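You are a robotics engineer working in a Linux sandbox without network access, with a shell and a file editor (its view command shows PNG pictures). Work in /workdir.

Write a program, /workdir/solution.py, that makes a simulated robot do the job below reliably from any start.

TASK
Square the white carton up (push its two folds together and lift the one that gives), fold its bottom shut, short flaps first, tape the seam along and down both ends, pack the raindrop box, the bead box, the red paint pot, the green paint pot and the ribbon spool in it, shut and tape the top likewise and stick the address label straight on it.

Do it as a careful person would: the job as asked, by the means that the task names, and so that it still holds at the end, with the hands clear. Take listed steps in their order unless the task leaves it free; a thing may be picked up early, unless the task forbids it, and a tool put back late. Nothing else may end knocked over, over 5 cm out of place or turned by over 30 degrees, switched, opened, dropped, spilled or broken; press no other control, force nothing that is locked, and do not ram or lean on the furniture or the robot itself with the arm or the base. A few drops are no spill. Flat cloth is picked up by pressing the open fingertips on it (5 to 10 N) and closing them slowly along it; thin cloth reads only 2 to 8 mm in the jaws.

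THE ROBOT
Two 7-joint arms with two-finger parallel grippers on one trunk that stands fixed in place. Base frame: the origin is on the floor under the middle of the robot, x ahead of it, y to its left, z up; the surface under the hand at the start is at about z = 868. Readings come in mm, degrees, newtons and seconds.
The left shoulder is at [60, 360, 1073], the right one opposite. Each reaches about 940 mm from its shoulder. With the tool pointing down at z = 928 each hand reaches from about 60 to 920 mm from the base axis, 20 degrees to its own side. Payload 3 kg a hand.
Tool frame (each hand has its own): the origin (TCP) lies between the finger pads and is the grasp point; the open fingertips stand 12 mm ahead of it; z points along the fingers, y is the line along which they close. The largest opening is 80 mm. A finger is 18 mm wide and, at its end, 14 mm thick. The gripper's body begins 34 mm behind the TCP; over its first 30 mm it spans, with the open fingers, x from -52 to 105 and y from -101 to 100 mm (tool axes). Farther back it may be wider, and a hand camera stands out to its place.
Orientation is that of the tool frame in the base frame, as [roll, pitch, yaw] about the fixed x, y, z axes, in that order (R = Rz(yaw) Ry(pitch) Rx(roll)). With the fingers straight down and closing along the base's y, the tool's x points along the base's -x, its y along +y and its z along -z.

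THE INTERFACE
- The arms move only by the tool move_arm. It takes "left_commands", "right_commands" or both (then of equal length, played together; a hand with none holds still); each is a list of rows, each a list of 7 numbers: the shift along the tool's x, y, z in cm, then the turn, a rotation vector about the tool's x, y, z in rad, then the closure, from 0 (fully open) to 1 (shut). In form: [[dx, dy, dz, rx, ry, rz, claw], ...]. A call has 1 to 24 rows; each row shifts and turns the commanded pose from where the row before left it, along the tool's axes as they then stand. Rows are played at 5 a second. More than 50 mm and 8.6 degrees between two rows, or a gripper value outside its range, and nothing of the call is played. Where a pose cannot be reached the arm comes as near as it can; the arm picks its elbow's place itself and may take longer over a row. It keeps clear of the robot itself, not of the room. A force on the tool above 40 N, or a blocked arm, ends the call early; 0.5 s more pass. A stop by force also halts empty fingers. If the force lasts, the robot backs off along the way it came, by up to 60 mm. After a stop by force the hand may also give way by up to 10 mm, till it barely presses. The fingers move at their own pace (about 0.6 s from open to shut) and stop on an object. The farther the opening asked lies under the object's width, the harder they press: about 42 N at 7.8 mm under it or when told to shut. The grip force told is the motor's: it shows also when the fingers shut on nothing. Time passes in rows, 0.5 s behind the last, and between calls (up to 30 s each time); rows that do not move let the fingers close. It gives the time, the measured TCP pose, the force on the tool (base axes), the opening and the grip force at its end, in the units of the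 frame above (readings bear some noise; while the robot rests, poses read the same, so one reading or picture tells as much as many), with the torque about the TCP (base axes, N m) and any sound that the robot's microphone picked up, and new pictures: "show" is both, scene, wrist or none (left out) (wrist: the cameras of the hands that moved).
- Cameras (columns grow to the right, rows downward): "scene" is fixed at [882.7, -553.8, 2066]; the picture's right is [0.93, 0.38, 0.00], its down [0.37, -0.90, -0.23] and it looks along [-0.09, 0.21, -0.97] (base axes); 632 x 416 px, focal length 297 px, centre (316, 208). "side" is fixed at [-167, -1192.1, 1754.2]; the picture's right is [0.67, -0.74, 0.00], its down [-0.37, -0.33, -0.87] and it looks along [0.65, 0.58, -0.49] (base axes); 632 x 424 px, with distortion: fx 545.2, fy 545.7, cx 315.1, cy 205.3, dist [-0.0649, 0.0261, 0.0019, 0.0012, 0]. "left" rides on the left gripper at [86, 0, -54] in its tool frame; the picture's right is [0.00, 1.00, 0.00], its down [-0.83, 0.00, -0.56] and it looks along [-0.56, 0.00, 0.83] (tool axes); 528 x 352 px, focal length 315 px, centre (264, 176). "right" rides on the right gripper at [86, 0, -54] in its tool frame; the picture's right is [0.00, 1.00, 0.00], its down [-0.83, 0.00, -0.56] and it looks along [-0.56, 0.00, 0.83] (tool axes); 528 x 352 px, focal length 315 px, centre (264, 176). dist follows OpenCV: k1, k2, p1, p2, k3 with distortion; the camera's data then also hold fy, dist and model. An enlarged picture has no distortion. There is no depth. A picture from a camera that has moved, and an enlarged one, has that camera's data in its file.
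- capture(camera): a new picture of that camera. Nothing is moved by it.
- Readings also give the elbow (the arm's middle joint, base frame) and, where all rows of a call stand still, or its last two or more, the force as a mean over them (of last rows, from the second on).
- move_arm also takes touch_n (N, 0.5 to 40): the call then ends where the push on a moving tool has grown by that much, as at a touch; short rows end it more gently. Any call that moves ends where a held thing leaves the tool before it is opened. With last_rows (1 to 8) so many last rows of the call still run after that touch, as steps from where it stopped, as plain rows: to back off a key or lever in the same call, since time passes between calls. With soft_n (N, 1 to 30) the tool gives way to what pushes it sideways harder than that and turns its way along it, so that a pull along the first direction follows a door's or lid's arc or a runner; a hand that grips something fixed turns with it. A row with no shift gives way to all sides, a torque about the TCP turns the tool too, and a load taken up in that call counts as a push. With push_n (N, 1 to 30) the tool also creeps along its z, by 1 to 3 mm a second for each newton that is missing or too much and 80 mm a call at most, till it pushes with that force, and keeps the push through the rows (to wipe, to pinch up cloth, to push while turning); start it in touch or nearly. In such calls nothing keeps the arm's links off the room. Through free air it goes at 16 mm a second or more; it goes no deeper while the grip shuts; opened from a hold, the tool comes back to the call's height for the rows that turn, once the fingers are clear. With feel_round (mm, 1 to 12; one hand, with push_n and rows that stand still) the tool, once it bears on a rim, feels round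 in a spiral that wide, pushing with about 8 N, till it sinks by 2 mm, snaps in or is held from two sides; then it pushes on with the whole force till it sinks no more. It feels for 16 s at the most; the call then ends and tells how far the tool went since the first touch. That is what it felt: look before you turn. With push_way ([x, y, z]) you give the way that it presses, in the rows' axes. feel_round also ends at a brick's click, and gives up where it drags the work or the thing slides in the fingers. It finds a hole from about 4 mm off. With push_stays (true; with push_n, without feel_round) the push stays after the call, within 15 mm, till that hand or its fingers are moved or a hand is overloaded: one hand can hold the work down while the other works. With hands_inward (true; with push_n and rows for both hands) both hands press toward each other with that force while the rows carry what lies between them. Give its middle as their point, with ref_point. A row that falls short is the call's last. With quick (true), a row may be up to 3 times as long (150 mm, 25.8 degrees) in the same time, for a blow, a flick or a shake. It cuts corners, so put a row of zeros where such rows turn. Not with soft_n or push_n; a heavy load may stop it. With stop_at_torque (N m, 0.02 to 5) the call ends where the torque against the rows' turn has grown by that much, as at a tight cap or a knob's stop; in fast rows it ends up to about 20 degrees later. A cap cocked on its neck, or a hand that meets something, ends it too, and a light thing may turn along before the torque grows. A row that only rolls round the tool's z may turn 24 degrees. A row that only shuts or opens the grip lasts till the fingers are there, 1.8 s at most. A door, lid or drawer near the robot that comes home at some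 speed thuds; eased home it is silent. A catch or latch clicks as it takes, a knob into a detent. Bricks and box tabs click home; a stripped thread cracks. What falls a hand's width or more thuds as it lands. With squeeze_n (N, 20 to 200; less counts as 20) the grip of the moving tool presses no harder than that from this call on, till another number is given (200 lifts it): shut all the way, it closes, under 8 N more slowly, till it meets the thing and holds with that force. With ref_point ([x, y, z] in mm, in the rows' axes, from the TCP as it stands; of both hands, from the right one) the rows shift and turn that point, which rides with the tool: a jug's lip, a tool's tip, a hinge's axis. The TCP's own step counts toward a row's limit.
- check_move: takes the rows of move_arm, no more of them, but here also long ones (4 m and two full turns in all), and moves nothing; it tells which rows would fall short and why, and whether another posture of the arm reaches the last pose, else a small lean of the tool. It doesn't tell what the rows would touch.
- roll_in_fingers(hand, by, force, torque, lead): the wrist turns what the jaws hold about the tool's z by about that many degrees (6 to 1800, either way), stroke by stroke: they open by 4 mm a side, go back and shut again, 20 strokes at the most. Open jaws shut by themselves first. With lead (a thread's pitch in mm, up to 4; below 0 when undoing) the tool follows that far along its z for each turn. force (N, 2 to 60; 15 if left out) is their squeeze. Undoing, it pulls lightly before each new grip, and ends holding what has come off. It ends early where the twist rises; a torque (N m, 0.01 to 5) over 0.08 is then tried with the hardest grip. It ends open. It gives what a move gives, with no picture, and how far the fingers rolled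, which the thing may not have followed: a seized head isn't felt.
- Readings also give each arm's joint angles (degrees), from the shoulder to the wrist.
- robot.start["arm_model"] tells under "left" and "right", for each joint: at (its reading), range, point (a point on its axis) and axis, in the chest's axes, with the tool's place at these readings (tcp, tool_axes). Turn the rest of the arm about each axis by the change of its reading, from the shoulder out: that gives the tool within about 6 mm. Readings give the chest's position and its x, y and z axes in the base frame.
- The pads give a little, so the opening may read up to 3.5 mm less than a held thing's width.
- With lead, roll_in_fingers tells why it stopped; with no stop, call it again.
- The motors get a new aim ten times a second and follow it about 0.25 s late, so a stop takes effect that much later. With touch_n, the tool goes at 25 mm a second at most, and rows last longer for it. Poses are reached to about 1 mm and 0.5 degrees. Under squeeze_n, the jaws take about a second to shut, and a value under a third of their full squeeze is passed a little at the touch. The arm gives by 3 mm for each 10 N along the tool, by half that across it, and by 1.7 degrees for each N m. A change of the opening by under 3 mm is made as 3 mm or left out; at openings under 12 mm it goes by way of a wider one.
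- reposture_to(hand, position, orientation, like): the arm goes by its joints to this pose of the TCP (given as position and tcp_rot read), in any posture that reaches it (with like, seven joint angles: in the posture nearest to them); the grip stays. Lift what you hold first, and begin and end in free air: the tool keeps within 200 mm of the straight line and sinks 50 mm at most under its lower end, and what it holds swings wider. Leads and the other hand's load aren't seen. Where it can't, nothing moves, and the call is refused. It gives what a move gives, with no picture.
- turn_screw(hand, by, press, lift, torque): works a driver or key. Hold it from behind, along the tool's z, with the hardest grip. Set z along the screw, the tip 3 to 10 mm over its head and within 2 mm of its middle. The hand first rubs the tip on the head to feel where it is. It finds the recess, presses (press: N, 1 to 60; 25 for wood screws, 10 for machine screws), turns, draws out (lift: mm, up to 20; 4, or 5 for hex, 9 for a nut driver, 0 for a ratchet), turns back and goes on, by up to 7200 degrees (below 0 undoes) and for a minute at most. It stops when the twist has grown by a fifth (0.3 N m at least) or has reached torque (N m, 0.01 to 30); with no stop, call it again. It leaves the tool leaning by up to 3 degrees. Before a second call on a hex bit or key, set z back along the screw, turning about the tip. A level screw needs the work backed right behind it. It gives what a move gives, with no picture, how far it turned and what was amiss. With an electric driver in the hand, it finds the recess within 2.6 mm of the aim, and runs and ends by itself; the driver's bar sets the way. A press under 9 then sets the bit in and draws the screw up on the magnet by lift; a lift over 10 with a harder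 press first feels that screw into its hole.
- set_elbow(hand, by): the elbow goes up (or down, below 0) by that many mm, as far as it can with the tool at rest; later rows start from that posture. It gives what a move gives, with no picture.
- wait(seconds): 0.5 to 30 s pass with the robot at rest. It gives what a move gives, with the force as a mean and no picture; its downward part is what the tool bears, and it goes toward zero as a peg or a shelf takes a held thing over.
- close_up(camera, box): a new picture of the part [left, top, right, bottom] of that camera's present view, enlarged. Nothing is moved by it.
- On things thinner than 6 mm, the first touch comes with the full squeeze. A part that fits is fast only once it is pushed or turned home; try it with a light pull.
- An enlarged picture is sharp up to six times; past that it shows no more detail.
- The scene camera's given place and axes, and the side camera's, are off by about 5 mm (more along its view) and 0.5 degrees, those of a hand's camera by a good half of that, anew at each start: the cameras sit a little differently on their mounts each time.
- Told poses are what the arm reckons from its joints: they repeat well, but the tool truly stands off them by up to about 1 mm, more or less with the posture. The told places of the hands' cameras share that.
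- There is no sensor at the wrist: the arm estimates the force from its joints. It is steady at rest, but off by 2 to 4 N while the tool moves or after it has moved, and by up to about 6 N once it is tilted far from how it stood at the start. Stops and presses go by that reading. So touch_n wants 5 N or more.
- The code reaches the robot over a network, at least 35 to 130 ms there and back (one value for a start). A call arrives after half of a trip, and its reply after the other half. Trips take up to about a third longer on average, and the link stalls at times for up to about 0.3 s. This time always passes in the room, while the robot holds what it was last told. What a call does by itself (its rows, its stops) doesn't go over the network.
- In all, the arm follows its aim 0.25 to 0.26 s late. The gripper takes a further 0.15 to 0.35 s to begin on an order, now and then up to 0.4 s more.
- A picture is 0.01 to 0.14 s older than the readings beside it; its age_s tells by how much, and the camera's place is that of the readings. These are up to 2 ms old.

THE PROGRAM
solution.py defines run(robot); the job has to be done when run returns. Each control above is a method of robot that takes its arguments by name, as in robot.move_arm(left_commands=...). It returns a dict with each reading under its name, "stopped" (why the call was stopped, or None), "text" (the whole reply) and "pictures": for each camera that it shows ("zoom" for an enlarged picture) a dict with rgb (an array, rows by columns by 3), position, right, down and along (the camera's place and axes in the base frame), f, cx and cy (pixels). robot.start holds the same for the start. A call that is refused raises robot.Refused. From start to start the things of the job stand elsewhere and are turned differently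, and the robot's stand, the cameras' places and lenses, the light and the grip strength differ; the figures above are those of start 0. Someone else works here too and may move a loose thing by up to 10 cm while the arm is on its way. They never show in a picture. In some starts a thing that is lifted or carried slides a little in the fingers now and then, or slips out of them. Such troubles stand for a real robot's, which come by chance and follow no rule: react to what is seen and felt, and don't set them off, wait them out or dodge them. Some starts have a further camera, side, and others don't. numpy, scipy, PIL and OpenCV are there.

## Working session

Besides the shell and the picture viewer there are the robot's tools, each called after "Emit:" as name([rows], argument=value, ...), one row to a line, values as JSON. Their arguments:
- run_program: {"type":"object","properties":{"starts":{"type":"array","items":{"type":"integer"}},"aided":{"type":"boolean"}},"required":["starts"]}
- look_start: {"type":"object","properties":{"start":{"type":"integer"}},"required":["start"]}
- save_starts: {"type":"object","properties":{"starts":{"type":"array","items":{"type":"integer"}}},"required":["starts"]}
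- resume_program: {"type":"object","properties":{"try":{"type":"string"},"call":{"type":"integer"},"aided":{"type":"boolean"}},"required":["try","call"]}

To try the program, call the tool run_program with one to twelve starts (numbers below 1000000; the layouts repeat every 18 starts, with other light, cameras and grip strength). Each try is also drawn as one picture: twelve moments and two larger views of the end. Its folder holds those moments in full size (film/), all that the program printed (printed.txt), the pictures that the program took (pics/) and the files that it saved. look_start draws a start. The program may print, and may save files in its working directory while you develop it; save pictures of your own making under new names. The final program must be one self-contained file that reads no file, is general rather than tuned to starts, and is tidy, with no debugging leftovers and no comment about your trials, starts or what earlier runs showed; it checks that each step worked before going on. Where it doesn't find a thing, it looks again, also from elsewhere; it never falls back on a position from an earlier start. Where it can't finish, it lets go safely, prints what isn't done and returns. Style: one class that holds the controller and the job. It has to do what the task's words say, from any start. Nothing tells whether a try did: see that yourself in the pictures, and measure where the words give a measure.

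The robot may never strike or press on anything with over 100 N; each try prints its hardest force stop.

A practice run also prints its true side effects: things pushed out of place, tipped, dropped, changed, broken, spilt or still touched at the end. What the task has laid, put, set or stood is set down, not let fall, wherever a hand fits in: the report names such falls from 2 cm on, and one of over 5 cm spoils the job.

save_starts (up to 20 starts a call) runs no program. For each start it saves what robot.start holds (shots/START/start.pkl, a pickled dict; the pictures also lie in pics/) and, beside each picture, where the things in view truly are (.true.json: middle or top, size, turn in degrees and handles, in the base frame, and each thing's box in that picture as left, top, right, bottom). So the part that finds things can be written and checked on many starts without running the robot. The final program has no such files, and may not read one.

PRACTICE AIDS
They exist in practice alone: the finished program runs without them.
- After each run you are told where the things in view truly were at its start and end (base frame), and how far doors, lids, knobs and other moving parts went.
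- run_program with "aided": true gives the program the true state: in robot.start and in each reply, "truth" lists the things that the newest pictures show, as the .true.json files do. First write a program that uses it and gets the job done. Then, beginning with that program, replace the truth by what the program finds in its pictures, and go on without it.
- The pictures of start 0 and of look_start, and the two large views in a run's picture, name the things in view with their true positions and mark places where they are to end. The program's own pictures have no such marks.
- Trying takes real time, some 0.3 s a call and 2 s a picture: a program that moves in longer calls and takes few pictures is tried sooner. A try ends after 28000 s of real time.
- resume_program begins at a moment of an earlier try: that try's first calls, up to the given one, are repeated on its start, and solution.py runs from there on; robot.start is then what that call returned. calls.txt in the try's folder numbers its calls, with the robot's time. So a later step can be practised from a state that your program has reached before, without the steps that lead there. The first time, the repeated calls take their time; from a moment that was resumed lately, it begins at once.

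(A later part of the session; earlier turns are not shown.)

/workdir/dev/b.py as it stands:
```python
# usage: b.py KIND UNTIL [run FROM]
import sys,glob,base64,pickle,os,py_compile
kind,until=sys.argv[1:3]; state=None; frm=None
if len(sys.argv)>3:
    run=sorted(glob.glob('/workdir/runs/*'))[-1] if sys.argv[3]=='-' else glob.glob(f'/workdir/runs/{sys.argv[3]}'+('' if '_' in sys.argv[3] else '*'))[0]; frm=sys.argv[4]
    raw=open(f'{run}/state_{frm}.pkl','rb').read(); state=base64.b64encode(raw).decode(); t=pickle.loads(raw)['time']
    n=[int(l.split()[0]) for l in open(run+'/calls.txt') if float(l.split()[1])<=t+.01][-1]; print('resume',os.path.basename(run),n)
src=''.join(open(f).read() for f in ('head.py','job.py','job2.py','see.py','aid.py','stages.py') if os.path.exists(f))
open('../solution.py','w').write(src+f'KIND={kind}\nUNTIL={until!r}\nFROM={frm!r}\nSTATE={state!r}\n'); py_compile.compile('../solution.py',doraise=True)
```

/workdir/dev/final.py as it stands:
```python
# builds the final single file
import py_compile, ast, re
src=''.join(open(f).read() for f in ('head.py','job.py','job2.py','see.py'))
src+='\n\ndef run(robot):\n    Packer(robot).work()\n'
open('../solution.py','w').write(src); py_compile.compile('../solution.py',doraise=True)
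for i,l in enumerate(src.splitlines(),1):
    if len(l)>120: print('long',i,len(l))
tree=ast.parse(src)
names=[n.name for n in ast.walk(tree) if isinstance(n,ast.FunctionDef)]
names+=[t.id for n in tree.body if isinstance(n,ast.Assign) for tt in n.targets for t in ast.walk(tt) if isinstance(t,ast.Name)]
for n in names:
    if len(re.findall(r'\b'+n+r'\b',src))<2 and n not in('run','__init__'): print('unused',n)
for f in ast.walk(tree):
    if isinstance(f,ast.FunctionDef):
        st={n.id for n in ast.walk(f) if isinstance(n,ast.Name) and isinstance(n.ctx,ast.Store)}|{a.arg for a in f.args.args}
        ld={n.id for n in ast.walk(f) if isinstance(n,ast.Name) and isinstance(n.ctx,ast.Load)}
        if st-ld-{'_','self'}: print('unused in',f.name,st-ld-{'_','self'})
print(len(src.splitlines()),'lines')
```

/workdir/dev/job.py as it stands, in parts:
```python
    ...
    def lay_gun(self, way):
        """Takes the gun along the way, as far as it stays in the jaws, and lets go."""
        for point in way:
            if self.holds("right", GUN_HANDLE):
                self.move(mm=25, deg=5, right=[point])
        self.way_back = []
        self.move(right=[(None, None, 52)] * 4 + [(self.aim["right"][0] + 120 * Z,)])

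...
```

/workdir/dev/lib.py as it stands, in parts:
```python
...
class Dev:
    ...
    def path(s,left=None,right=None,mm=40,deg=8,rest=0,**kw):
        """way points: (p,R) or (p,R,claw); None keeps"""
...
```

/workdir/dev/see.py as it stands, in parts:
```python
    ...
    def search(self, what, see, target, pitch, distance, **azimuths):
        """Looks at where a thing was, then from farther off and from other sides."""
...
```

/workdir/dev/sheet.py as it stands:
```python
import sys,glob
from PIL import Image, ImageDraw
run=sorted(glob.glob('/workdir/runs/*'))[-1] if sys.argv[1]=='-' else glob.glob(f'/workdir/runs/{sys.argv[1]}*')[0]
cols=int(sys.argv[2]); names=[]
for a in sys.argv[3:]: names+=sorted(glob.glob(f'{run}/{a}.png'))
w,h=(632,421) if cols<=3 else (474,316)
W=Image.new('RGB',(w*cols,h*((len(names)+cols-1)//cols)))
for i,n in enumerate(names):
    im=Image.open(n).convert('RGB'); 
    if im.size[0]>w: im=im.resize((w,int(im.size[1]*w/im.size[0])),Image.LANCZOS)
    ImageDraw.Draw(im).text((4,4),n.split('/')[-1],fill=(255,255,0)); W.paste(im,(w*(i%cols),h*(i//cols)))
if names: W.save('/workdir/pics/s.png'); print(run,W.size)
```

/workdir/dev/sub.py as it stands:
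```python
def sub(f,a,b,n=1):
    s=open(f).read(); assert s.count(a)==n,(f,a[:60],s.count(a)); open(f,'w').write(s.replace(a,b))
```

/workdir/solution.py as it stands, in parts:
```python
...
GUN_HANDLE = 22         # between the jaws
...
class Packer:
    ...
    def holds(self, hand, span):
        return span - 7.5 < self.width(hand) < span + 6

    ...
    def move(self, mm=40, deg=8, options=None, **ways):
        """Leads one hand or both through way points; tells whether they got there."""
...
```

View /workdir/pics/s.png

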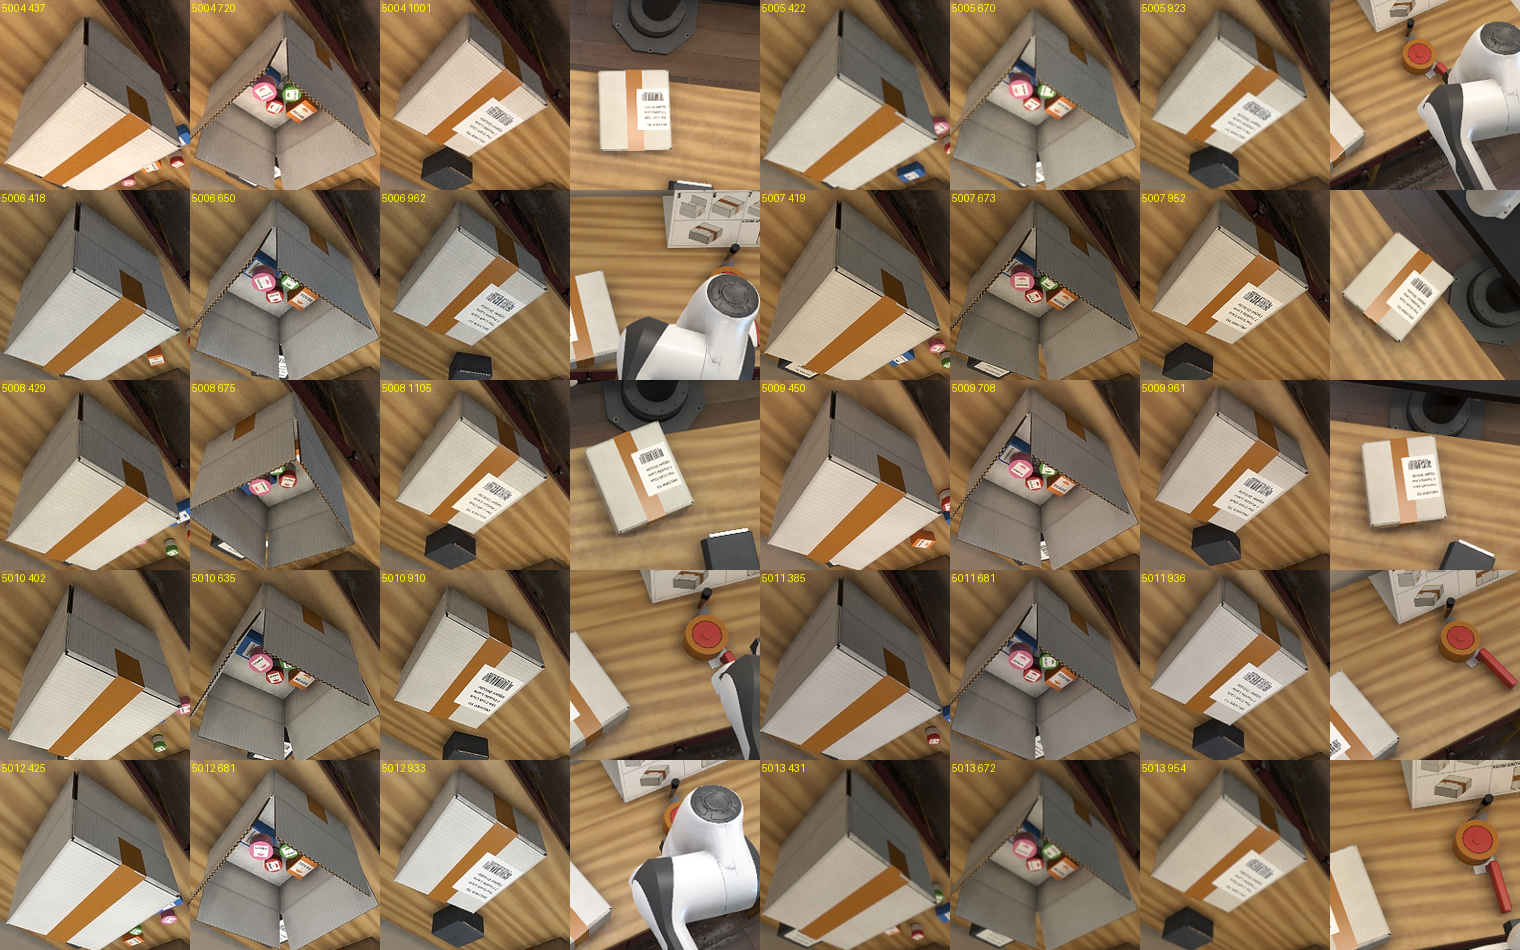

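```bash
cd /workdir/dev; python3 b.py Dev label; python3 sheet.py 109_start5006 3 'pics/649_left' 'pics/650_right' 'pics/702_left' 'pics/703_right' 'pics/754_left' 'pics/755_right'; sed -n 640,706p ../runs/109_start5006/calls.txt | awk '{printf "%s:%s ", $1, $2}'
```

```text
/workdir/runs/109_start5006 (1896, 842)
640:1016.0 641:1017.8 642:1020.7 643:1021.5 644:1025.1 645:1025.2 646:1025.3 647:1028.9 648:1031.8 649:1035.1 650:1036.1 651:1036.8 652:1037.6 653:1038.4 654:1039.2 655:1040.0 656:1040.7 657:1041.5 658:1042.3 659:1043.1 660:1043.8 661:1044.6 662:1045.4 663:1046.2 664:1047.3 665:1048.7 666:1050.1 667:1051.5 668:1052.9 669:1054.1 670:1057.4 671:1059.0 672:1061.7 673:1066.7 674:1068.3 675:1069.5 676:1070.6 677:1071.8 678:1073.0 679:1076.0 680:1077.2 681:1078.4 682:1083.1 683:1084.7 684:1085.9 685:1087.1 686:1088.3 687:1089.2 688:1090.2 689:1102.8 690:1106.4 691:1108.2 692:1110.0 693:1113.7 694:1115.3 695:1119.7 696:1119.7 697:1119.8 698:1122.7 699:1126.0 700:1126.0 701:1129.2 702:1132.0 703:1134.5 704:1135.7 705:1136.9 706:1137.9 
```

View /workdir/pics/s.png

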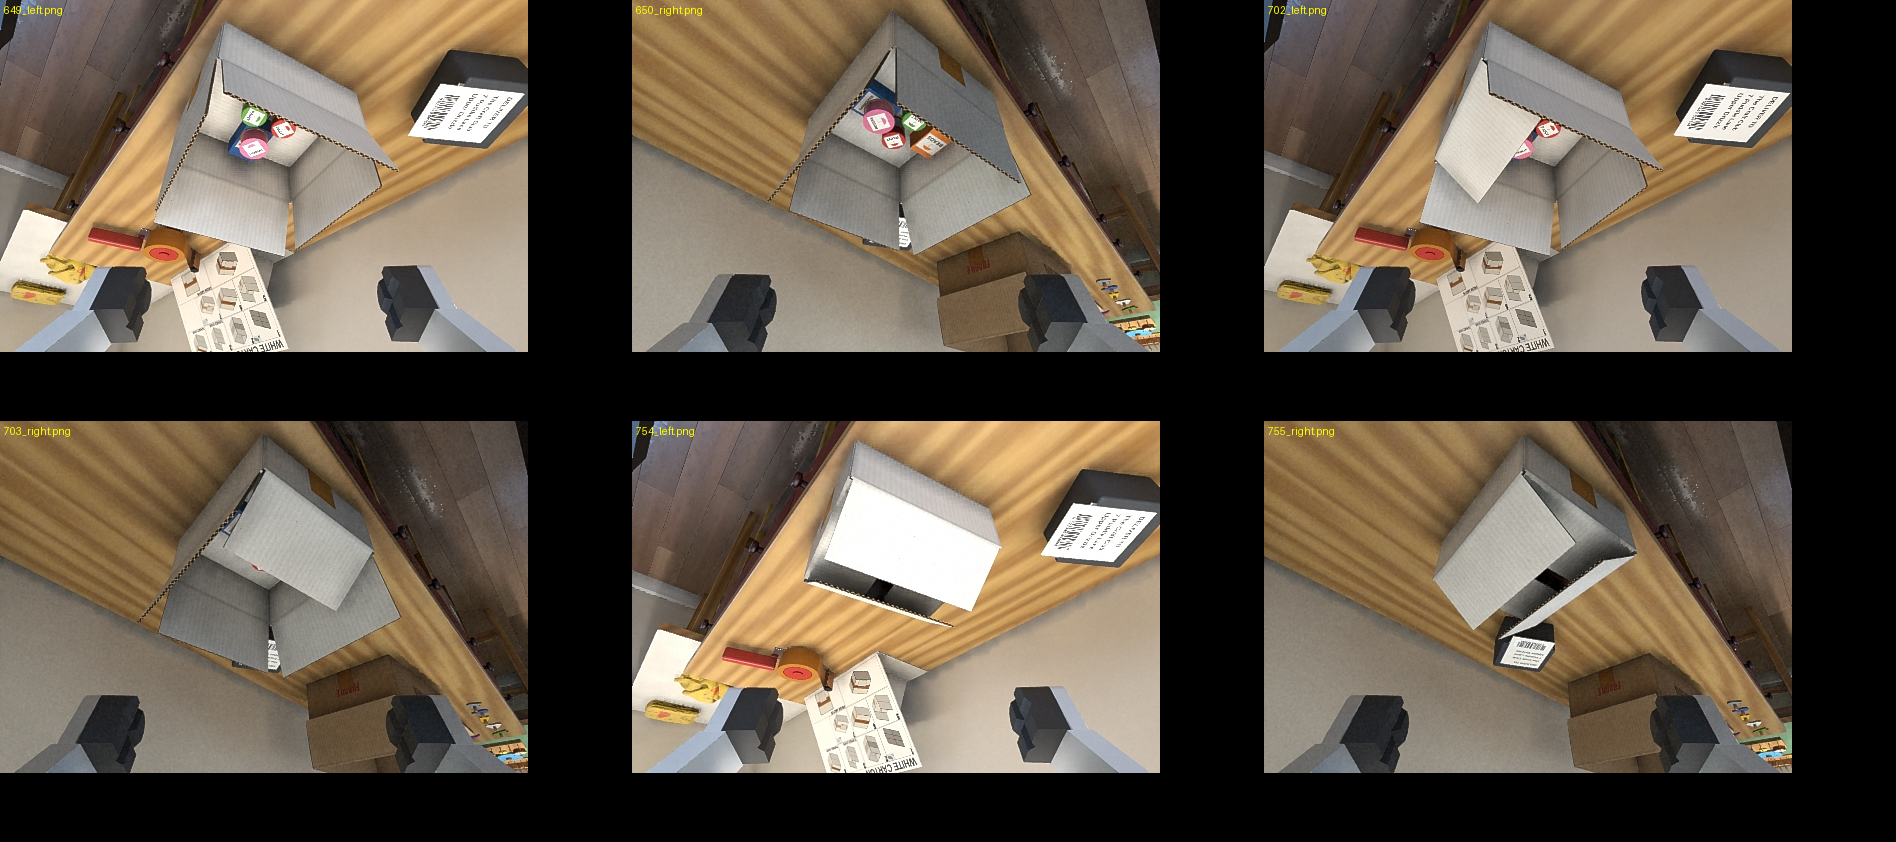

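Emit:
run_program(starts=[5006,5013], aided=true)

```text
start 5006: the program ran to its end; ended at 1384 s after 880 calls; force stops 0; side effects: none; picture: runs/110_start5006/film.png
truly, at the start (base frame, mm): white carton middle [663.0, -235.0, 870.0], turned -99.0 degrees; raindrop box middle [642.0, -40.0, 884.0], turned 88.0 degrees; white carton inside top [624.0, -229.0, 971.0], turned -99.0 degrees; bead box middle [606.0, 193.0, 885.0], turned 162.0 degrees; red paint pot middle [527.0, -31.0, 890.0], turned -79.0 degrees; green paint pot middle [500.0, 74.0, 890.0], turned 126.0 degrees; ribbon spool middle [609.0, 54.0, 881.0], turned 167.0 degrees; address label middle [763.0, 29.0, 943.0], turned -57.0 degrees; label feeder middle [782.0, 42.0, 905.0], turned -57.0 degrees; white carton back bottom flap middle [536.0, -417.0, 881.0], turned to 0.0 degrees (shut 90.0, open 0.0); white carton right bottom flap middle [537.0, -432.0, 873.0], turned to -0.0 degrees (shut 90.0, open 0.0); white carton left bottom flap middle [574.0, -205.0, 877.0], turned to 0.0 degrees (shut 90.0, open 0.0); white carton front bottom flap middle [568.0, -219.0, 870.0], turned to 0.0 degrees (shut 90.0, open 0.0); white carton back wall middle [631.0, -432.0, 881.0], turned to 178.0 degrees (shut 90.0, open 0.0); white carton right wall middle [628.0, -447.0, 873.0], turned to 2.0 degrees (shut 90.0, open 0.0); white carton left wall middle [666.0, -220.0, 877.0], turned to 2.0 degrees (shut 90.0, open 0.0)
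truly, at the end (base frame, mm): white carton middle [518.0, -160.0, 915.0], turned 12.0 degrees; raindrop box middle [557.0, -308.0, 891.0], turned 13.0 degrees; white carton inside top [540.0, -259.0, 876.0], turned 12.0 degrees; bead box middle [529.0, -183.0, 893.0], turned -77.0 degrees; red paint pot middle [568.0, -238.0, 898.0], turned -20.0 degrees; green paint pot middle [516.0, -249.0, 898.0], turned -78.0 degrees; ribbon spool middle [553.0, -291.0, 920.0], turned 58.0 degrees; address label middle [525.0, -207.0, 963.0], turned -77.0 degrees; white carton left top flap middle [477.0, -271.0, 957.0], turned to 89.8 degrees (shut 90.0, open 0.0); white carton back top flap middle [556.0, -308.0, 961.0], turned to 89.7 degrees (shut 90.0, open 0.0); white carton left wall middle [428.0, -283.0, 915.0], turned to 88.4 degrees (shut 90.0, open 0.0); white carton back wall middle [566.0, -358.0, 915.0], turned to 91.6 degrees (shut 90.0, open 0.0); white carton front top flap middle [529.0, -209.0, 961.0], turned to 90.0 degrees (shut 90.0, open 0.0); white carton left bottom flap middle [477.0, -271.0, 873.0], turned to 89.8 degrees (shut 90.0, open 0.0); white carton right top flap middle [607.0, -246.0, 957.0], turned to 89.8 degrees (shut 90.0, open 0.0); open cardboard box middle [717.0, 528.0, 988.0], turned -87.0 degrees
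truly, parts that move: white carton back bottom flap turns from 90 (shut) to 0 (open) degrees: 0 at the start, -23.8 to 90.2 on the way, 90 at the end; white carton right bottom flap turns from 90 (shut) to 0 (open) degrees: -0 at the start, -0.3 to 107.8 on the way, 89.8 at the end; white carton left bottom flap turns from 90 (shut) to 0 (open) degrees: 0 at the start, 0 to 106.8 on the way, 89.8 at the end; white carton front bottom flap turns from 90 (shut) to 0 (open) degrees: 0 at the start, -22.9 to 90.3 on the way, 90 at the end; white carton back wall turns from 90 (shut) to 0 (open) degrees: 178 at the start, 75.2 to 178 on the way, 91.6 at the end; white carton right wall turns from 90 (shut) to 0 (open) degrees: 2 at the start, 2 to 104.8 on the way, 88.4 at the end; white carton left wall turns from 90 (shut) to 0 (open) degrees: 2 at the start, 2 to 104.8 on the way, 88.4 at the end; third bench drawer slides from 0 (shut) to 360 (open) mm: 0 at the start, 0 to 0 on the way, 0 at the end

start 5013: the program ran to its end; ended at 1507 s after 940 calls; force stops 0; side effects: none; picture: runs/110_start5013/film.png
truly, at the start (base frame, mm): white carton middle [725.0, -197.0, 870.0], turned -104.0 degrees; raindrop box middle [730.0, 9.0, 884.0], turned 17.0 degrees; white carton inside top [687.0, -187.0, 971.0], turned -104.0 degrees; bead box middle [701.0, 164.0, 885.0], turned -5.0 degrees; red paint pot middle [647.0, 241.0, 890.0], turned 9.0 degrees; green paint pot middle [520.0, 59.0, 890.0], turned 46.0 degrees; ribbon spool middle [606.0, 117.0, 881.0], turned -147.0 degrees; address label middle [871.0, -29.0, 943.0], turned -88.0 degrees; white carton back bottom flap middle [582.0, -366.0, 881.0], turned to 0.0 degrees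 (shut 90.0, open 0.0); white carton right bottom flap middle [582.0, -382.0, 873.0], turned to -0.0 degrees (shut 90.0, open 0.0); white carton front bottom flap middle [632.0, -173.0, 870.0], turned to 0.0 degrees (shut 90.0, open 0.0); white carton left bottom flap middle [640.0, -159.0, 877.0], turned to 0.0 degrees (shut 90.0, open 0.0); white carton back wall middle [676.0, -390.0, 881.0], turned to 178.0 degrees (shut 90.0, open 0.0); white carton right wall middle [672.0, -405.0, 873.0], turned to 2.0 degrees (shut 90.0, open 0.0); white carton left wall middle [729.0, -182.0, 877.0], turned to 2.0 degrees (shut 90.0, open 0.0); white carton back top flap middle [769.0, -414.0, 881.0], turned to 0.0 degrees (shut 90.0, open 0.0)
truly, at the end (base frame, mm): white carton middle [573.0, -105.0, 915.0], turned 9.0 degrees; raindrop box middle [601.0, -260.0, 891.0], turned 9.0 degrees; white carton inside top [589.0, -205.0, 876.0], turned 9.0 degrees; bead box middle [581.0, -132.0, 893.0], turned -81.0 degrees; red paint pot middle [616.0, -186.0, 898.0], turned 63.0 degrees; green paint pot middle [564.0, -196.0, 898.0], turned -101.0 degrees; ribbon spool middle [599.0, -244.0, 920.0], turned 137.0 degrees; address label middle [583.0, -157.0, 963.0], turned -81.0 degrees; white carton left top flap middle [527.0, -214.0, 957.0], turned to 89.8 degrees (shut 90.0, open 0.0); white carton back top flap middle [604.0, -255.0, 961.0], turned to 89.7 degrees (shut 90.0, open 0.0); white carton left wall middle [477.0, -224.0, 915.0], turned to 88.2 degrees (shut 90.0, open 0.0); white carton back wall middle [612.0, -305.0, 915.0], turned to 91.8 degrees (shut 90.0, open 0.0)
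truly, parts that move: white carton back bottom flap turns from 90 (shut) to 0 (open) degrees: 0 at the start, -22.9 to 90.2 on the way, 90 at the end; white carton right bottom flap turns from 90 (shut) to 0 (open) degrees: -0 at the start, -1.4 to 106.6 on the way, 89.8 at the end; white carton front bottom flap turns from 90 (shut) to 0 (open) degrees: 0 at the start, -20.6 to 90.2 on the way, 90 at the end; white carton left bottom flap turns from 90 (shut) to 0 (open) degrees: 0 at the start, 0 to 107.4 on the way, 89.8 at the end; white carton back wall turns from 90 (shut) to 0 (open) degrees: 178 at the start, 77.1 to 178 on the way, 91.8 at the end; white carton right wall turns from 90 (shut) to 0 (open) degrees: 2 at the start, 2 to 102.9 on the way, 88.2 at the end; white carton left wall turns from 90 (shut) to 0 (open) degrees: 2 at the start, 2 to 102.9 on the way, 88.2 at the end; white carton back top flap turns from 90 (shut) to 0 (open) degrees: 0 at the start, -17.4 to 90.2 on the way, 89.7 at the end
```

```bash
cd /workdir; python3 - <<'EOF'
import glob,os
def show(r,a,b):
    L=[l.split() for l in open(r+'/calls.txt')]
    t=[float(l[1]) for l in L]
    print(r,' '.join(f"{l[0]}:{t[i]-t[i-1]:.1f}{'' if l[3]=='move_arm' else l[3][:3]}" for i,l in enumerate(L) if a<=i<b))
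r='runs/109_start5006'
L=[l.split() for l in open(r+'/calls.txt')]
caps=[int(l[0]) for l in L if l[3]=='capture']
P=sorted(int(os.path.basename(f).split('_')[0]) for f in glob.glob(r+'/pics/*.png') if not os.path.basename(f).startswith('000'))
m=dict(zip(P,caps)); print(m[650],m[702]); show(r,m[650]-1,m[702]+1)
EOF
cd dev; ./T 2; grep -n "== shut2" ../runs/110_start5006/log.txt; awk '/== shut2/{f=1} f&&/fold_short/{print; n++} n>62{exit}' ../runs/110_start5006/log.txt | sed -E 's/ +/ /g' | cut -c1-170 | tail -42
```

```text
595 645
runs/109_start5006 595:0.2cap 596:2.9 597:3.2 598:1.4 599:0.8 600:0.8 601:0.7 602:0.8 603:0.8 604:0.8 605:0.8 606:0.7 607:0.8 608:0.8 609:0.8 610:0.8 611:0.7 612:0.8 613:0.8 614:1.2 615:1.3 616:1.4 617:1.4 618:1.4 619:1.2 620:2.5 621:2.8 622:0.7 623:0.8 624:1.0 625:0.8 626:0.8 627:0.8 628:0.7 629:0.8 630:0.8 631:0.8 632:0.7 633:0.8 634:0.9 635:1.2 636:1.5 637:1.4 638:1.5 639:2.0 640:3.1 641:1.8 642:2.9 643:0.8 644:3.6 645:0.1cap 646:0.1cap
## 110_start5006
erect SEE flat 2 [-6.2 0.4 1. ] (([522.8, -236.3]), -0.0)
tape SEE carton 2 [-6. -0.4 -0.1] (([568.6, -190.1]), 13.9)
label label 0.7 0 [963.0, 963.0] [-4.1 51.7 1.2]
## 110_start5013
plan SEE red paint pot 6 [-13.1 -4.7 -0. ] (([633.9, 236.3]), 0.0)
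shut SEE carton 2 [-6. -0.8 0.3] (([597.2, -178.5]), 8.3)
shut SEE carton 2 [-6. -2. -0.1] (([594.4, -177.8]), 10.9)
tape NOTE not stayed red [18.6 -1.6 -0.1] 0.9
tape SEE carton 2 [-6.5 -1.9 0. ] (([591.9, -177.7]), 11.0)
pack NOTE moved bead box [-15. 2. -15.] to [686. 166. 885.] tilt 0 hands [227 794]
pack 796 travel.rise L[688 164 1112] F[-1 -2 -1] w28 heard=thud STOP stopped in row 9 (left hand): the held thing left the tool; the commanded pose i 
pack NOTE setback the bead box slipped out
pack NOTE not inside bead box [289.5 -89. 17. ] -4.0 0
pack SEE bead box 1 None None
pack NOTE fallen bead box (45, 60, 35, False) tilt 0
label label -0.1 0 [963.0, 963.0] [1.4 47.9 1.2]
599:== shut2 t=899.2
972 fold_short_flaps.feel R[ 453 -216 1073] F[ 0 -1 4] w0 | C[552 -92 915] y10 t90 bb90 rb90 lb90 fb90 lw88 ft-15 bt-15
973 fold_short_flaps.feel R[ 453 -216 1072] F[1 0 5] w0 | C[552 -92 915] y10 t90 bb90 rb90 lb90 fb90 lw88 ft-15 bt-15
974 fold_short_flaps.feel R[ 453 -216 1072] F[ 1 -1 6] w0 | C[552 -92 915] y10 t90 bb90 rb90 lb90 fb90 lw88 ft-15 bt-15
974 fold_short_flaps.feel R[ 453 -216 1072] F[1 0 7] w0 | C[552 -92 915] y10 t90 bb90 rb90 lb90 fb90 lw88 ft-15 bt-15
975 fold_short_flaps.feel R[ 453 -216 1072] F[0 0 9] w0 | C[552 -92 915] y10 t90 bb90 rb90 lb90 fb90 lw88 ft-15 bt-15
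976 fold_short_flaps.feel R[ 453 -216 1071] F[ 0 0 10] w0 | C[552 -92 915] y10 t90 bb90 rb90 lb90 fb90 lw88 ft-15 bt-15
977 attempt.fold_short_flaps R[ 462 -214 1070] F[-2 -2 11] w0 | C[552 -92 915] y10 t90 bb90 rb90 lb90 fb90 lw88 lt5 ft-15 bt-15
978 attempt.fold_short_flaps R[ 470 -212 1069] F[-2 0 9] w0 | C[552 -92 915] y10 t90 bb90 rb90 lb90 fb90 lw88 lt10 ft-15 bt-15
978 attempt.fold_short_flaps R[ 479 -211 1067] F[-2 0 12] w0 | C[552 -92 916] y10 t90 bb90 rb90 lb90 fb90 lw88 lt15 ft-15 bt-15
979 attempt.fold_short_flaps R[ 487 -209 1065] F[-4 0 9] w0 | C[552 -92 916] y10 t90 bb90 rb90 lb90 fb90 lw88 lt20 ft-15 bt-15
980 fold_short_flaps.press R[ 504 -206 1057] F[-1 1 11] w0 | C[552 -92 916] y10 t90 bb90 rb90 lb90 fb90 lw88 lt31 ft-15 bt-15
982 fold_short_flaps.press R[ 525 -202 1040] F[ 1 1 10] w0 | C[552 -92 916] y10 t90 bb90 rb90 lb90 fb90 lw88 lt47 ft-15 bt-15
983 fold_short_flaps.press R[ 540 -200 1019] F[0 1 7] w0 | C[551 -93 916] y10 t90 bb90 rb90 lb90 fb90 lw88 lt62 ft-15 bt-15
984 fold_short_flaps.press R[ 549 -198 994] F[-2 3 6] w0 | C[551 -93 916] y10 t90 bb90 rb90 lb90 fb90 lw88 lt78 ft-15 bt-15
986 fold_short_flaps.press R[ 553 -198 968] F[-1 -1 7] w0 | C[552 -93 916] y10 t90 bb90 rb90 lb90 fb90 lw88 lt93 ft-15 bt-15
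987 fold_short_flaps.press R[ 551 -199 951] F[-5 -1 23] w0 | C[552 -93 916] y10 t90 bb90 rb90 lb90 fb90 lw88 lt103 ft-15 bt-15
990 attempt.fold_short_flaps R[ 524 -204 1094] F[1 0 1] w0 | C[550 -93 915] y10 t90 bb90 rb90 lb90 fb90 lw88 lt53 ft-15 bt-15
992 attempt.fold_short_flaps R[ 690 -175 1092] F[-3 0 2] w0 | C[550 -93 915] y10 t90 bb90 rb90 lb90 fb90 lw88 lt53 ft-15 bt-15
993 attempt.fold_short_flaps R[ 688 -174 1078] F[0 1 4] w0 | C[550 -93 915] y10 t90 bb90 rb90 lb90 fb90 lw88 lt53 ft-15 bt-15
993 fold_short_flaps.feel R[ 688 -174 1077] F[ 1 -1 5] w0 | C[550 -93 915] y10 t90 bb90 rb90 lb90 fb90 lw88 lt53 ft-15 bt-15
994 fold_short_flaps.feel R[ 688 -175 1076] F[0 0 3] w0 | C[550 -93 915] y10 t90 bb90 rb90 lb90 fb90 lw88 lt53 ft-15 bt-15
995 fold_short_flaps.feel R[ 688 -175 1075] F[-1 0 3] w0 | C[550 -93 915] y10 t90 bb90 rb90 lb90 fb90 lw88 lt53 ft-15 bt-15
996 fold_short_flaps.feel R[ 688 -175 1074] F[ 0 -1 3] w0 | C[550 -93 915] y10 t90 bb90 rb90 lb90 fb90 lw88 lt53 ft-15 bt-15
996 fold_short_flaps.feel R[ 688 -174 1073] F[ 0 -1 3] w0 | C[550 -93 915] y10 t90 bb90 rb90 lb90 fb90 lw88 lt53 ft-15 bt-15
998 fold_short_flaps.feel R[ 688 -174 1072] F[ 0 -1 4] w0 | C[550 -93 915] y10 t90 bb90 rb90 lb90 fb90 lw88 lt53 ft-15 bt-15
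998 fold_short_flaps.feel R[ 688 -174 1072] F[ 1 -1 6] w0 | C[550 -93 915] y10 t90 bb90 rb90 lb90 fb90 lw88 lt53 ft-15 bt-15
999 fold_short_flaps.feel R[ 688 -175 1072] F[0 0 8] w0 | C[550 -93 916] y10 t90 bb90 rb90 lb90 fb90 lw88 lt53 ft-15 bt-15
1000 fold_short_flaps.feel R[ 688 -175 1072] F[0 0 8] w0 | C[550 -93 916] y10 t90 bb90 rb90 lb90 fb90 lw88 lt53 ft-15 bt-15
1001 fold_short_flaps.feel R[ 688 -174 1072] F[-1 -2 10] w0 | C[550 -93 915] y10 t90 bb90 rb90 lb90 fb90 lw88 lt53 ft-15 bt-15
1001 attempt.fold_short_flaps R[ 679 -176 1071] F[1 0 8] w0 | C[550 -93 915] y10 t90 bb90 rb90 lb90 fb90 lw88 lt53 ft-15 bt-15 rt5
1002 attempt.fold_short_flaps R[ 671 -178 1070] F[ 4 -2 9] w0 | C[550 -93 915] y10 t90 bb90 rb90 lb90 fb90 lw88 lt53 ft-15 bt-15 rt10
1003 attempt.fold_short_flaps R[ 663 -179 1068] F[ 3 -1 9] w0 | C[550 -93 915] y10 t90 bb90 rb90 lb90 fb90 lw88 lt53 ft-15 bt-15 rt15
1004 attempt.fold_short_flaps R[ 656 -181 1065] F[4 0 9] w0 | C[550 -93 915] y10 t90 bb90 rb90 lb90 fb90 lw88 lt53 ft-15 bt-15 rt20
1005 fold_short_flaps.press R[ 640 -184 1058] F[ 0 -2 7] w0 | C[550 -93 915] y10 t90 bb90 rb90 lb90 fb90 lw88 lt53 ft-15 bt-15 rt30
1006 fold_short_flaps.press R[ 619 -187 1041] F[ 2 -3 8] w0 | C[550 -93 915] y10 t90 bb90 rb90 lb90 fb90 lw88 lt53 ft-15 bt-15 rt46
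1008 fold_short_flaps.press R[ 603 -189 1019] F[ 1 -2 7] w0 | C[549 -92 915] y10 t90 bb90 rb90 lb90 fb90 lw88 lt53 ft-15 bt-15 rt62
1009 fold_short_flaps.press R[ 592 -191 995] F[3 0 7] w0 | C[549 -92 915] y10 t90 bb90 rb90 lb90 fb90 lw88 lt53 ft-15 bt-15 rt77
1010 fold_short_flaps.press R[ 590 -192 969] F[3 0 9] w0 | C[549 -92 916] y10 t90 bb90 rb90 lb90 fb90 lw88 lt68 ft-15 bt-15 rt92
1012 fold_short_flaps.press R[ 592 -191 951] F[-2 1 16] w0 | C[549 -92 915] y10 t90 bb90 rb90 lb90 fb90 lw88 lt78 ft-15 bt-15 rt103
1014 attempt.fold_short_flaps R[ 619 -187 1094] F[1 0 2] w0 | C[549 -92 915] y10 t90 bb90 rb90 lb90 fb90 lw88 lt53 ft-15 bt-15 rt53
1016 attempt.fold_short_flaps R[ 571 -194 1054] F[-1 -1 4] w80 | C[549 -92 915] y10 t90 bb90 rb90 lb90 fb90 lw88 lt53 ft-15 bt-15 rt53
1019 attempt.fold_short_flaps R[ 571 -195 975] F[ 2 -1 7] w56 | C[549 -92 915] y10 t90 bb90 rb90 lb90 fb90 lw88 lt89 ft-15 bt-15 rt89
```

```bash
cd /workdir; python3 - <<'EOF'
import glob,os
for r in ('runs/109_start5013',):
    L=[l.split() for l in open(r+'/calls.txt')]
    t=[float(l[1]) for l in L]
    caps=[int(l[0]) for l in L if l[3]=='capture']
    P=sorted((int(os.path.basename(f).split('_')[0]),os.path.basename(f)[-9:-4].strip('_')[0]) for f in glob.glob(r+'/pics/*.png') if not os.path.basename(f).startswith('000'))
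    print(' '.join(f"{p}{h}@{c}" for (p,h),c in zip(P,caps)))
    # picture index runs ahead of the call index where a call is split or stopped
    print([ (int(l[0]),l[3]) for l in L if l[3] not in('move_arm','capture')])
EOF
grep -n "==" runs/110_start5013/log.txt; grep -n -E "SHORT|STOP" runs/110_start5013/log.txt | sed -E 's/ +/ /g' | cut -c1-200; cd dev; python3 sheet.py 109_start5013 4 'film/*'
```

```text
5l@4 6r@5 8l@7 9r@8 11l@10 12r@11 16l@14 18l@16 21l@18 23l@20 27l@23 43l@36 46l@38 49l@41 76l@63 98l@81 102l@84 103r@85 133l@110 134r@111 139l@115 140r@116 202l@171 203r@172 233l@198 234r@199 307l@267 308r@268 311r@271 330r@289 333r@292 339r@297 342r@300 344r@302 346r@304 365r@322 430l@384 431r@385 434r@388 476l@428 478l@430 480l@432 482l@434 484l@436 486l@438 489l@441 490r@442 518l@468 519r@469 523l@473 542l@491 545l@494 549l@498 569l@517 572l@520 592l@539 595l@542 614l@560 617l@563 637l@582 641l@586 642r@587 671l@615 672r@616 745l@687 746r@688 749r@691 768r@710 771r@713 776r@718 780r@721 782r@723 784r@725 796r@737 863l@803 864r@804 867r@807 892l@831 893r@832 896l@835 902l@841 953l@891 954r@892
[(169, 'reposture_to'), (262, 'wait'), (265, 'reposture_to'), (290, 'reposture_to'), (381, 'reposture_to'), (382, 'reposture_to'), (426, 'reposture_to'), (466, 'reposture_to'), (613, 'reposture_to'), (680, 'wait'), (685, 'reposture_to'), (711, 'reposture_to'), (767, 'reposture_to'), (801, 'reposture_to'), (889, 'reposture_to')]
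1:== plan t=0.0
16:== erect t=10.8
183:== shut t=253.1
297:== tape t=444.0
431:== flip t=612.6
475:== aside t=662.2
526:== pack t=741.4
680:== shut2 t=1012.0
801:== tape2 t=1201.2
925:== label t=1363.7
1036:== end t=1506.1
556:796 travel.rise L[ 688 164 1112] F[-1 -2 -1] w28 heard=thud STOP stopped in row 9 (left hand): the held thing left the tool; the commanded pose i | C[ 481 -116 916] y87 t90 bb90 rb90 fb90 lb90 lw8
/workdir/runs/109_start5013 (1896, 948)
```

View /workdir/pics/s.png

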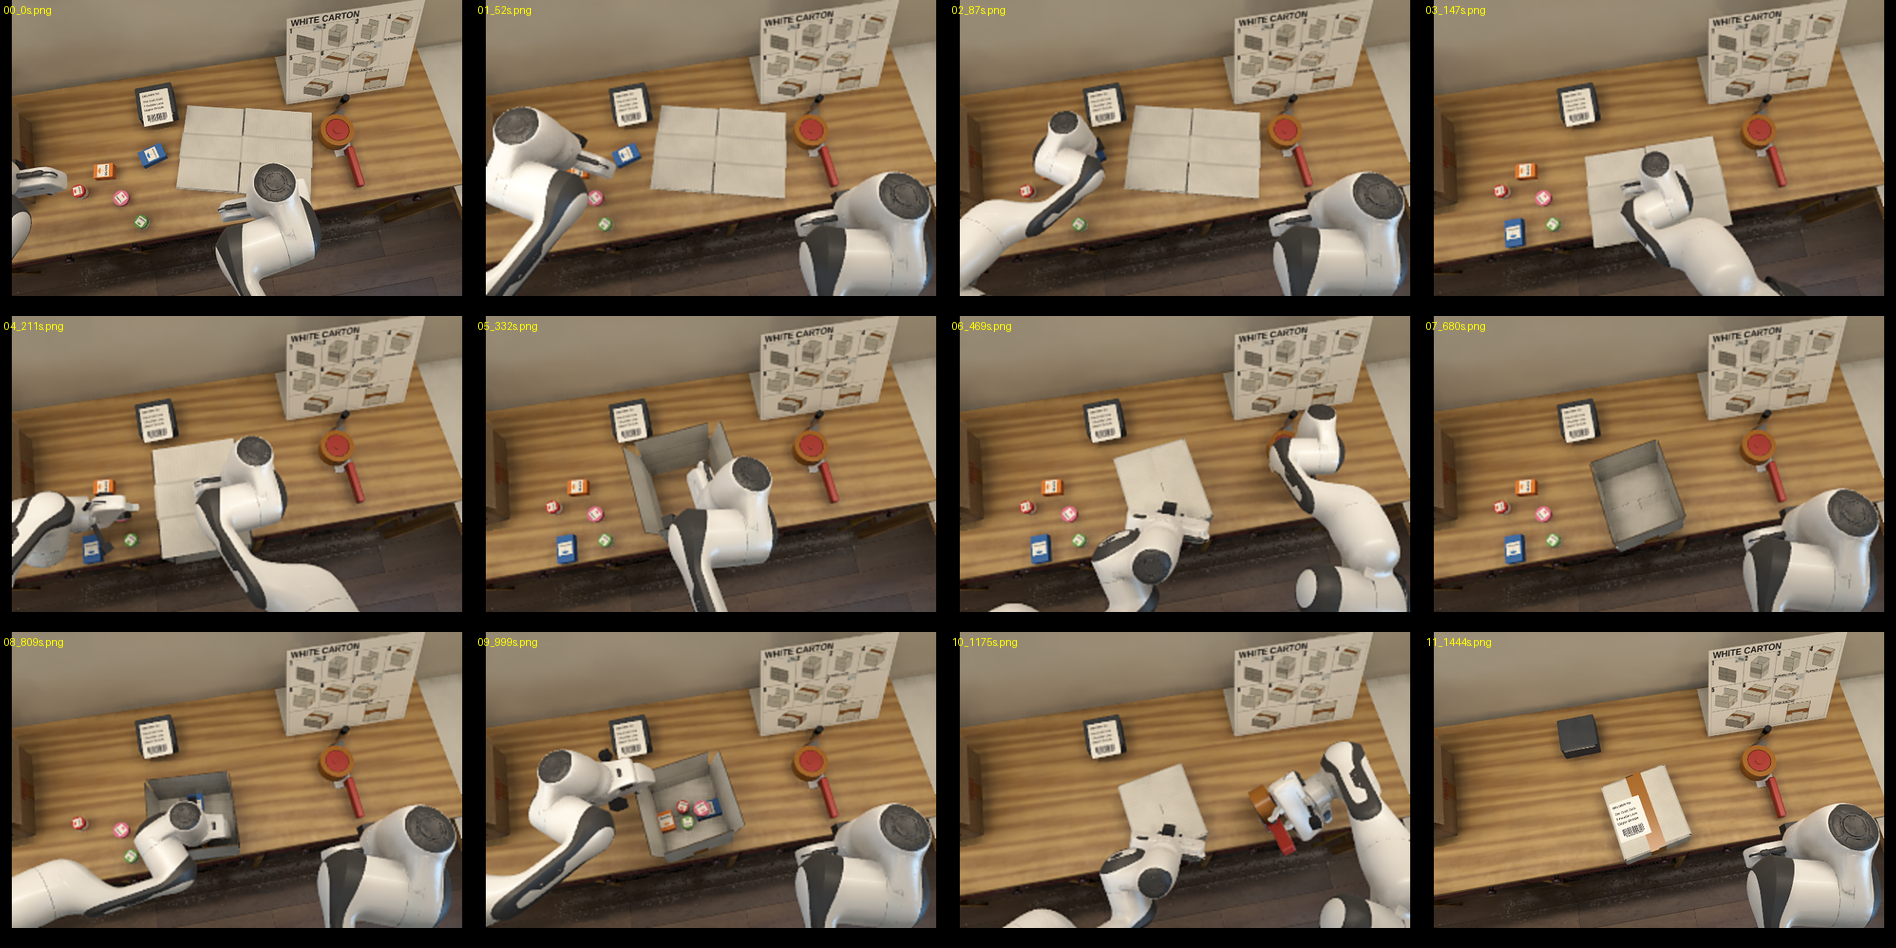

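```bash
cd /workdir; python3 - <<'EOF'
import difflib
def D(r):
    L=[l.split() for l in open(r+'/calls.txt')]
    t=[0]+[float(l[1]) for l in L]
    return [(int(l[0]),t[i+1]-t[i],l[3]) for i,l in enumerate(L)]
a,b=D('runs/109_start5013'),D('runs/110_start5013')
a=[x for x in a if x[1]>1.15]; b=[x for x in b if x[1]>1.15]
import numpy as np
n,m=len(a),len(b); C=np.zeros((n+1,m+1)); C[:,0]=np.arange(n+1)*.7; C[0]=np.arange(m+1)*.7
for i in range(n):
    for j in range(m): C[i+1,j+1]=min(C[i,j]+min(abs(a[i][1]-b[j][1]),1.3),C[i,j+1]+.7,C[i+1,j]+.7)
i,j=n,m; out=[]
while i and j:
    d=abs(a[i-1][1]-b[j-1][1])
    if abs(C[i,j]-C[i-1,j-1]-min(d,1.3))<1e-9:
        if d>.45: out.append(f"{a[i-1][0]}:{a[i-1][1]:.1f}/{b[j-1][0]}:{b[j-1][1]:.1f}")
        i-=1;j-=1
    elif abs(C[i,j]-C[i-1,j]-.7)<1e-9: out.append(f"{a[i-1][0]}:{a[i-1][1]:.1f}/-"); i-=1
    else: j-=1
print(' '.join(out[::-1]))
EOF
python3 - <<'EOF'
import re
for r in ('5006','5013'):
  for l in open(f'/workdir/runs/110_start{r}/log.txt'):
    F=[max(abs(float(x)) for x in m.split()) for m in re.findall(r'F\[([-\d. ]+)\]',l.split('|')[0])]
    if F and max(F)>=24: print(r,re.sub(' +',' ',l.split('|')[0])[:130])
EOF
```

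```text
33:2.3/38:1.8 66:1.8/72:2.4 112:3.3/- 117:1.5/122:2.1 168:5.2/174:4.5 170:4.2/176:3.5 173:3.0/179:3.6 174:4.6/180:5.2 176:3.8/182:3.3 200:2.9/- 263:3.6/267:4.4 264:3.8/268:3.0 266:4.4/270:3.6 349:2.5/362:3.0 363:2.4/376:1.7 375:1.8/387:1.3 379:2.7/392:1.9 380:3.2/393:4.0 381:1.3/- 382:1.7/394:2.4 383:3.7/395:4.4 390:1.9/403:2.6 391:4.7/404:4.0 392:4.7/405:3.9 393:1.8/406:2.4 439:2.9/452:1.4 444:6.7/457:6.0 463:1.8/- 466:2.3/- 467:3.3/479:4.0 474:1.2/486:1.7 478:3.1/490:2.4 504:5.6/550:2.7 548:3.1/594:2.5 549:8.8/595:8.1 561:5.0/607:4.3 584:3.5/630:4.2 617:2.9/663:3.6 664:4.4/710:5.0 681:3.6/727:4.4 722:3.0/770:2.3 751:1.4/- 765:1.9/- 766:2.2/817:3.0 767:2.1/- 791:1.2/844:1.8 805:3.6/855:3.0 809:2.0/860:2.6 810:5.7/861:5.0 813:1.6/- 830:3.6/882:4.4 833:3.7/885:2.9 836:3.3/888:2.4
5006 183 square_up.squeeze L[ 524 -114 883] F[-3 23 6] w40 R[ 522 -514 894] F[ 1 -25 2] w80 
5006 185 square_up.lift L[ 525 -113 883] F[-2 23 5] w40 R[ 522 -511 922] F[ 2 -25 2] w80 
5006 510 roll_tape.feel L[ 548 -102 1076] F[-2 -1 25] w0 
5006 1166 roll_tape.feel L[547 -99 978] F[-3 0 24] w0 
5013 193 square_up.squeeze L[574 -10 883] F[-3 21 4] w40 R[ 568 -410 893] F[ 2 -24 -1] w80 
5013 194 square_up.squeeze L[574 -10 883] F[-3 24 5] w40 R[ 568 -410 892] F[ 2 -24 -1] w80 
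5013 195 square_up.squeeze L[574 -10 883] F[-3 24 5] w40 R[ 568 -410 892] F[ 2 -26 -1] w80 
5013 196 square_up.squeeze L[574 -10 883] F[-3 26 5] w40 R[ 568 -410 892] F[ 2 -26 -1] w80 
5013 197 square_up.lift L[574 -10 883] F[-3 26 5] w40 R[ 568 -407 921] F[ 2 -24 0] w80 
5013 539 roll_tape.feel L[ 577 -88 1077] F[-1 -2 25] w0 
5013 540 roll_tape.feel L[ 577 -88 1077] F[-4 -2 27] w0 
5013 1289 roll_tape.feel L[584 -88 978] F[-4 0 24] w0 
```

```bash
cd /workdir; python3 - <<'EOF'
import re,glob
for r in sorted(glob.glob('runs/104*')+glob.glob('runs/110*')):
    out=[];cur=[]
    for l in open(r+'/log.txt'):
        if 'lay_gun' in l:
            m=re.search(r'R\[[^\]]*\] F\[([-\d. ]+)\]',l)
            if m: cur.append(m.group(1).split()[2])
        elif cur: out.append(' '.join(cur)); cur=[]
    print(r[-4:],' | '.join(out))
EOF
sed -n 355,385p runs/109_start5013/calls.txt | awk '{printf "%s:%.1f ", $1, $2-p; p=$2}'; echo; sed -n 368,396p runs/110_start5013/calls.txt | awk '{printf "%s:%.1f ", $1, $2-p; p=$2}'; echo; grep -E "lay_gun" runs/110_start5013/log.txt | head -14 | sed -E 's/ +/ /g' | cut -c1-170
```

```text
1009 
1011 
2000 
2002 
2008 
2009 
3001 
3004 
5006 -1 -2 -1 3 -1 -1 -2 -1 -3 -4 -2 -3 1 | 0 0 -1 5 4 1 2 3 4 2 1 -1 1
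5013 -5 -5 -6 1 -5 -3 -5 -7 -4 -4 -6 -5 -1 | -5 -6 -5 2 -1 0 0 -1 -4 -2 -2 0 0
355:545.2 356:0.8 357:0.9 358:0.9 359:0.9 360:1.2 361:1.3 362:3.4 363:2.4 364:0.8 365:1.8 366:1.9 367:2.1 368:1.1 369:1.1 370:1.2 371:1.1 372:1.0 373:1.1 374:1.0 375:1.8 376:2.4 377:1.1 378:1.2 379:2.7 380:3.2 381:1.3 382:1.7 383:3.7 384:0.1 385:0.2 
368:557.9 369:0.8 370:0.9 371:0.9 372:0.9 373:1.2 374:1.2 375:3.5 376:1.7 377:0.8 378:1.8 379:1.9 380:2.1 381:1.0 382:1.1 383:1.1 384:1.2 385:1.1 386:1.0 387:1.3 388:1.0 389:2.5 390:1.1 391:1.2 392:1.9 393:4.0 394:2.4 395:4.4 396:0.2 
570 tape.lay_gun R[ 358 -224 1194] F[ 0 1 -5] w22 | C[ 579 -77 1014] y-169 t90 bb90 rb90 fb90 lb90 lw88
572 tape.lay_gun R[ 396 -365 1215] F[-1 -1 -5] w22 | C[ 580 -77 1014] y-169 t90 bb90 rb90 fb90 lb90 lw88
574 tape.lay_gun R[ 456 -452 1186] F[ 1 1 -6] w22 | C[ 580 -77 1014] y-169 t90 bb90 rb90 fb90 lb90 lw88
576 tape.lay_gun R[ 491 -480 1029] F[-3 0 1] w22 | C[ 579 -77 1014] y-169 t90 bb90 rb90 fb90 lb90 lw88
577 tape.lay_gun R[ 508 -498 1019] F[-1 -1 -5] w22 | C[ 580 -77 1014] y-169 t90 bb90 rb90 fb90 lb90 lw88
578 tape.lay_gun R[ 525 -515 1007] F[-2 0 -3] w22 | C[ 580 -77 1014] y-169 t90 bb90 rb90 fb90 lb90 lw88
579 tape.lay_gun R[ 543 -533 994] F[-1 0 -5] w22 | C[ 580 -77 1014] y-169 t90 bb90 rb90 fb90 lb90 lw88
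580 tape.lay_gun R[ 560 -551 978] F[ 0 -2 -7] w22 | C[ 580 -77 1014] y-169 t90 bb90 rb90 fb90 lb90 lw88
581 tape.lay_gun R[ 577 -567 961] F[-2 -1 -4] w22 | C[ 580 -77 1014] y-169 t90 bb90 rb90 fb90 lb90 lw88
582 tape.lay_gun R[ 594 -585 941] F[-1 -2 -4] w22 | C[ 580 -77 1014] y-169 t90 bb90 rb90 fb90 lb90 lw88
583 tape.lay_gun R[ 612 -603 920] F[-1 0 -6] w22 | C[ 580 -77 1014] y-169 t90 bb90 rb90 fb90 lb90 lw88
584 tape.lay_gun R[ 629 -620 898] F[-2 0 -5] w22 | C[ 580 -77 1014] y-169 t90 bb90 rb90 fb90 lb90 lw88
587 tape.lay_gun R[ 628 -620 1018] F[ 0 -1 -1] w52 | C[ 580 -77 1014] y-169 t90 bb90 rb90 fb90 lb90 lw88
1320 tape.lay_gun R[ 359 -216 1097] F[ 0 -1 -5] w22 | C[582 -78 915] y9 t90 bb90 rb90 fb90 lb90 lw88 bt90 lt90 ft90 rt90
```

```bash
cd /workdir/dev; cat > _ed.py <<'EOF'
from sub import sub
sub('job.py', '''        """Takes the gun along the way, as far as it stays in the jaws, and lets go."""
        for point in way:
            if self.holds("right", GUN_HANDLE):
                self.move(mm=25, deg=5, right=[point])
''', '''        """Takes the gun along the way, as far as it stays in the jaws, and lets go where it bears."""
        for point in way:
            if self.holds("right", GUN_HANDLE):
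                self.move(mm=25, deg=5, options={"touch_n": 14} if point is way[-1] else None, right=[point])
''')
EOF
python3 _ed.py; rm _ed.py; python3 final.py; diff ../solution.py bak/solution_109.py
```

```text
1641 lines
1108c1108
<         """Takes the gun along the way, as far as it stays in the jaws, and lets go where it bears."""
---
>         """Takes the gun along the way, as far as it stays in the jaws, and lets go."""
1111c1111
<                 self.move(mm=25, deg=5, options={"touch_n": 14} if point is way[-1] else None, right=[point])
---
>                 self.move(mm=25, deg=5, right=[point])
```

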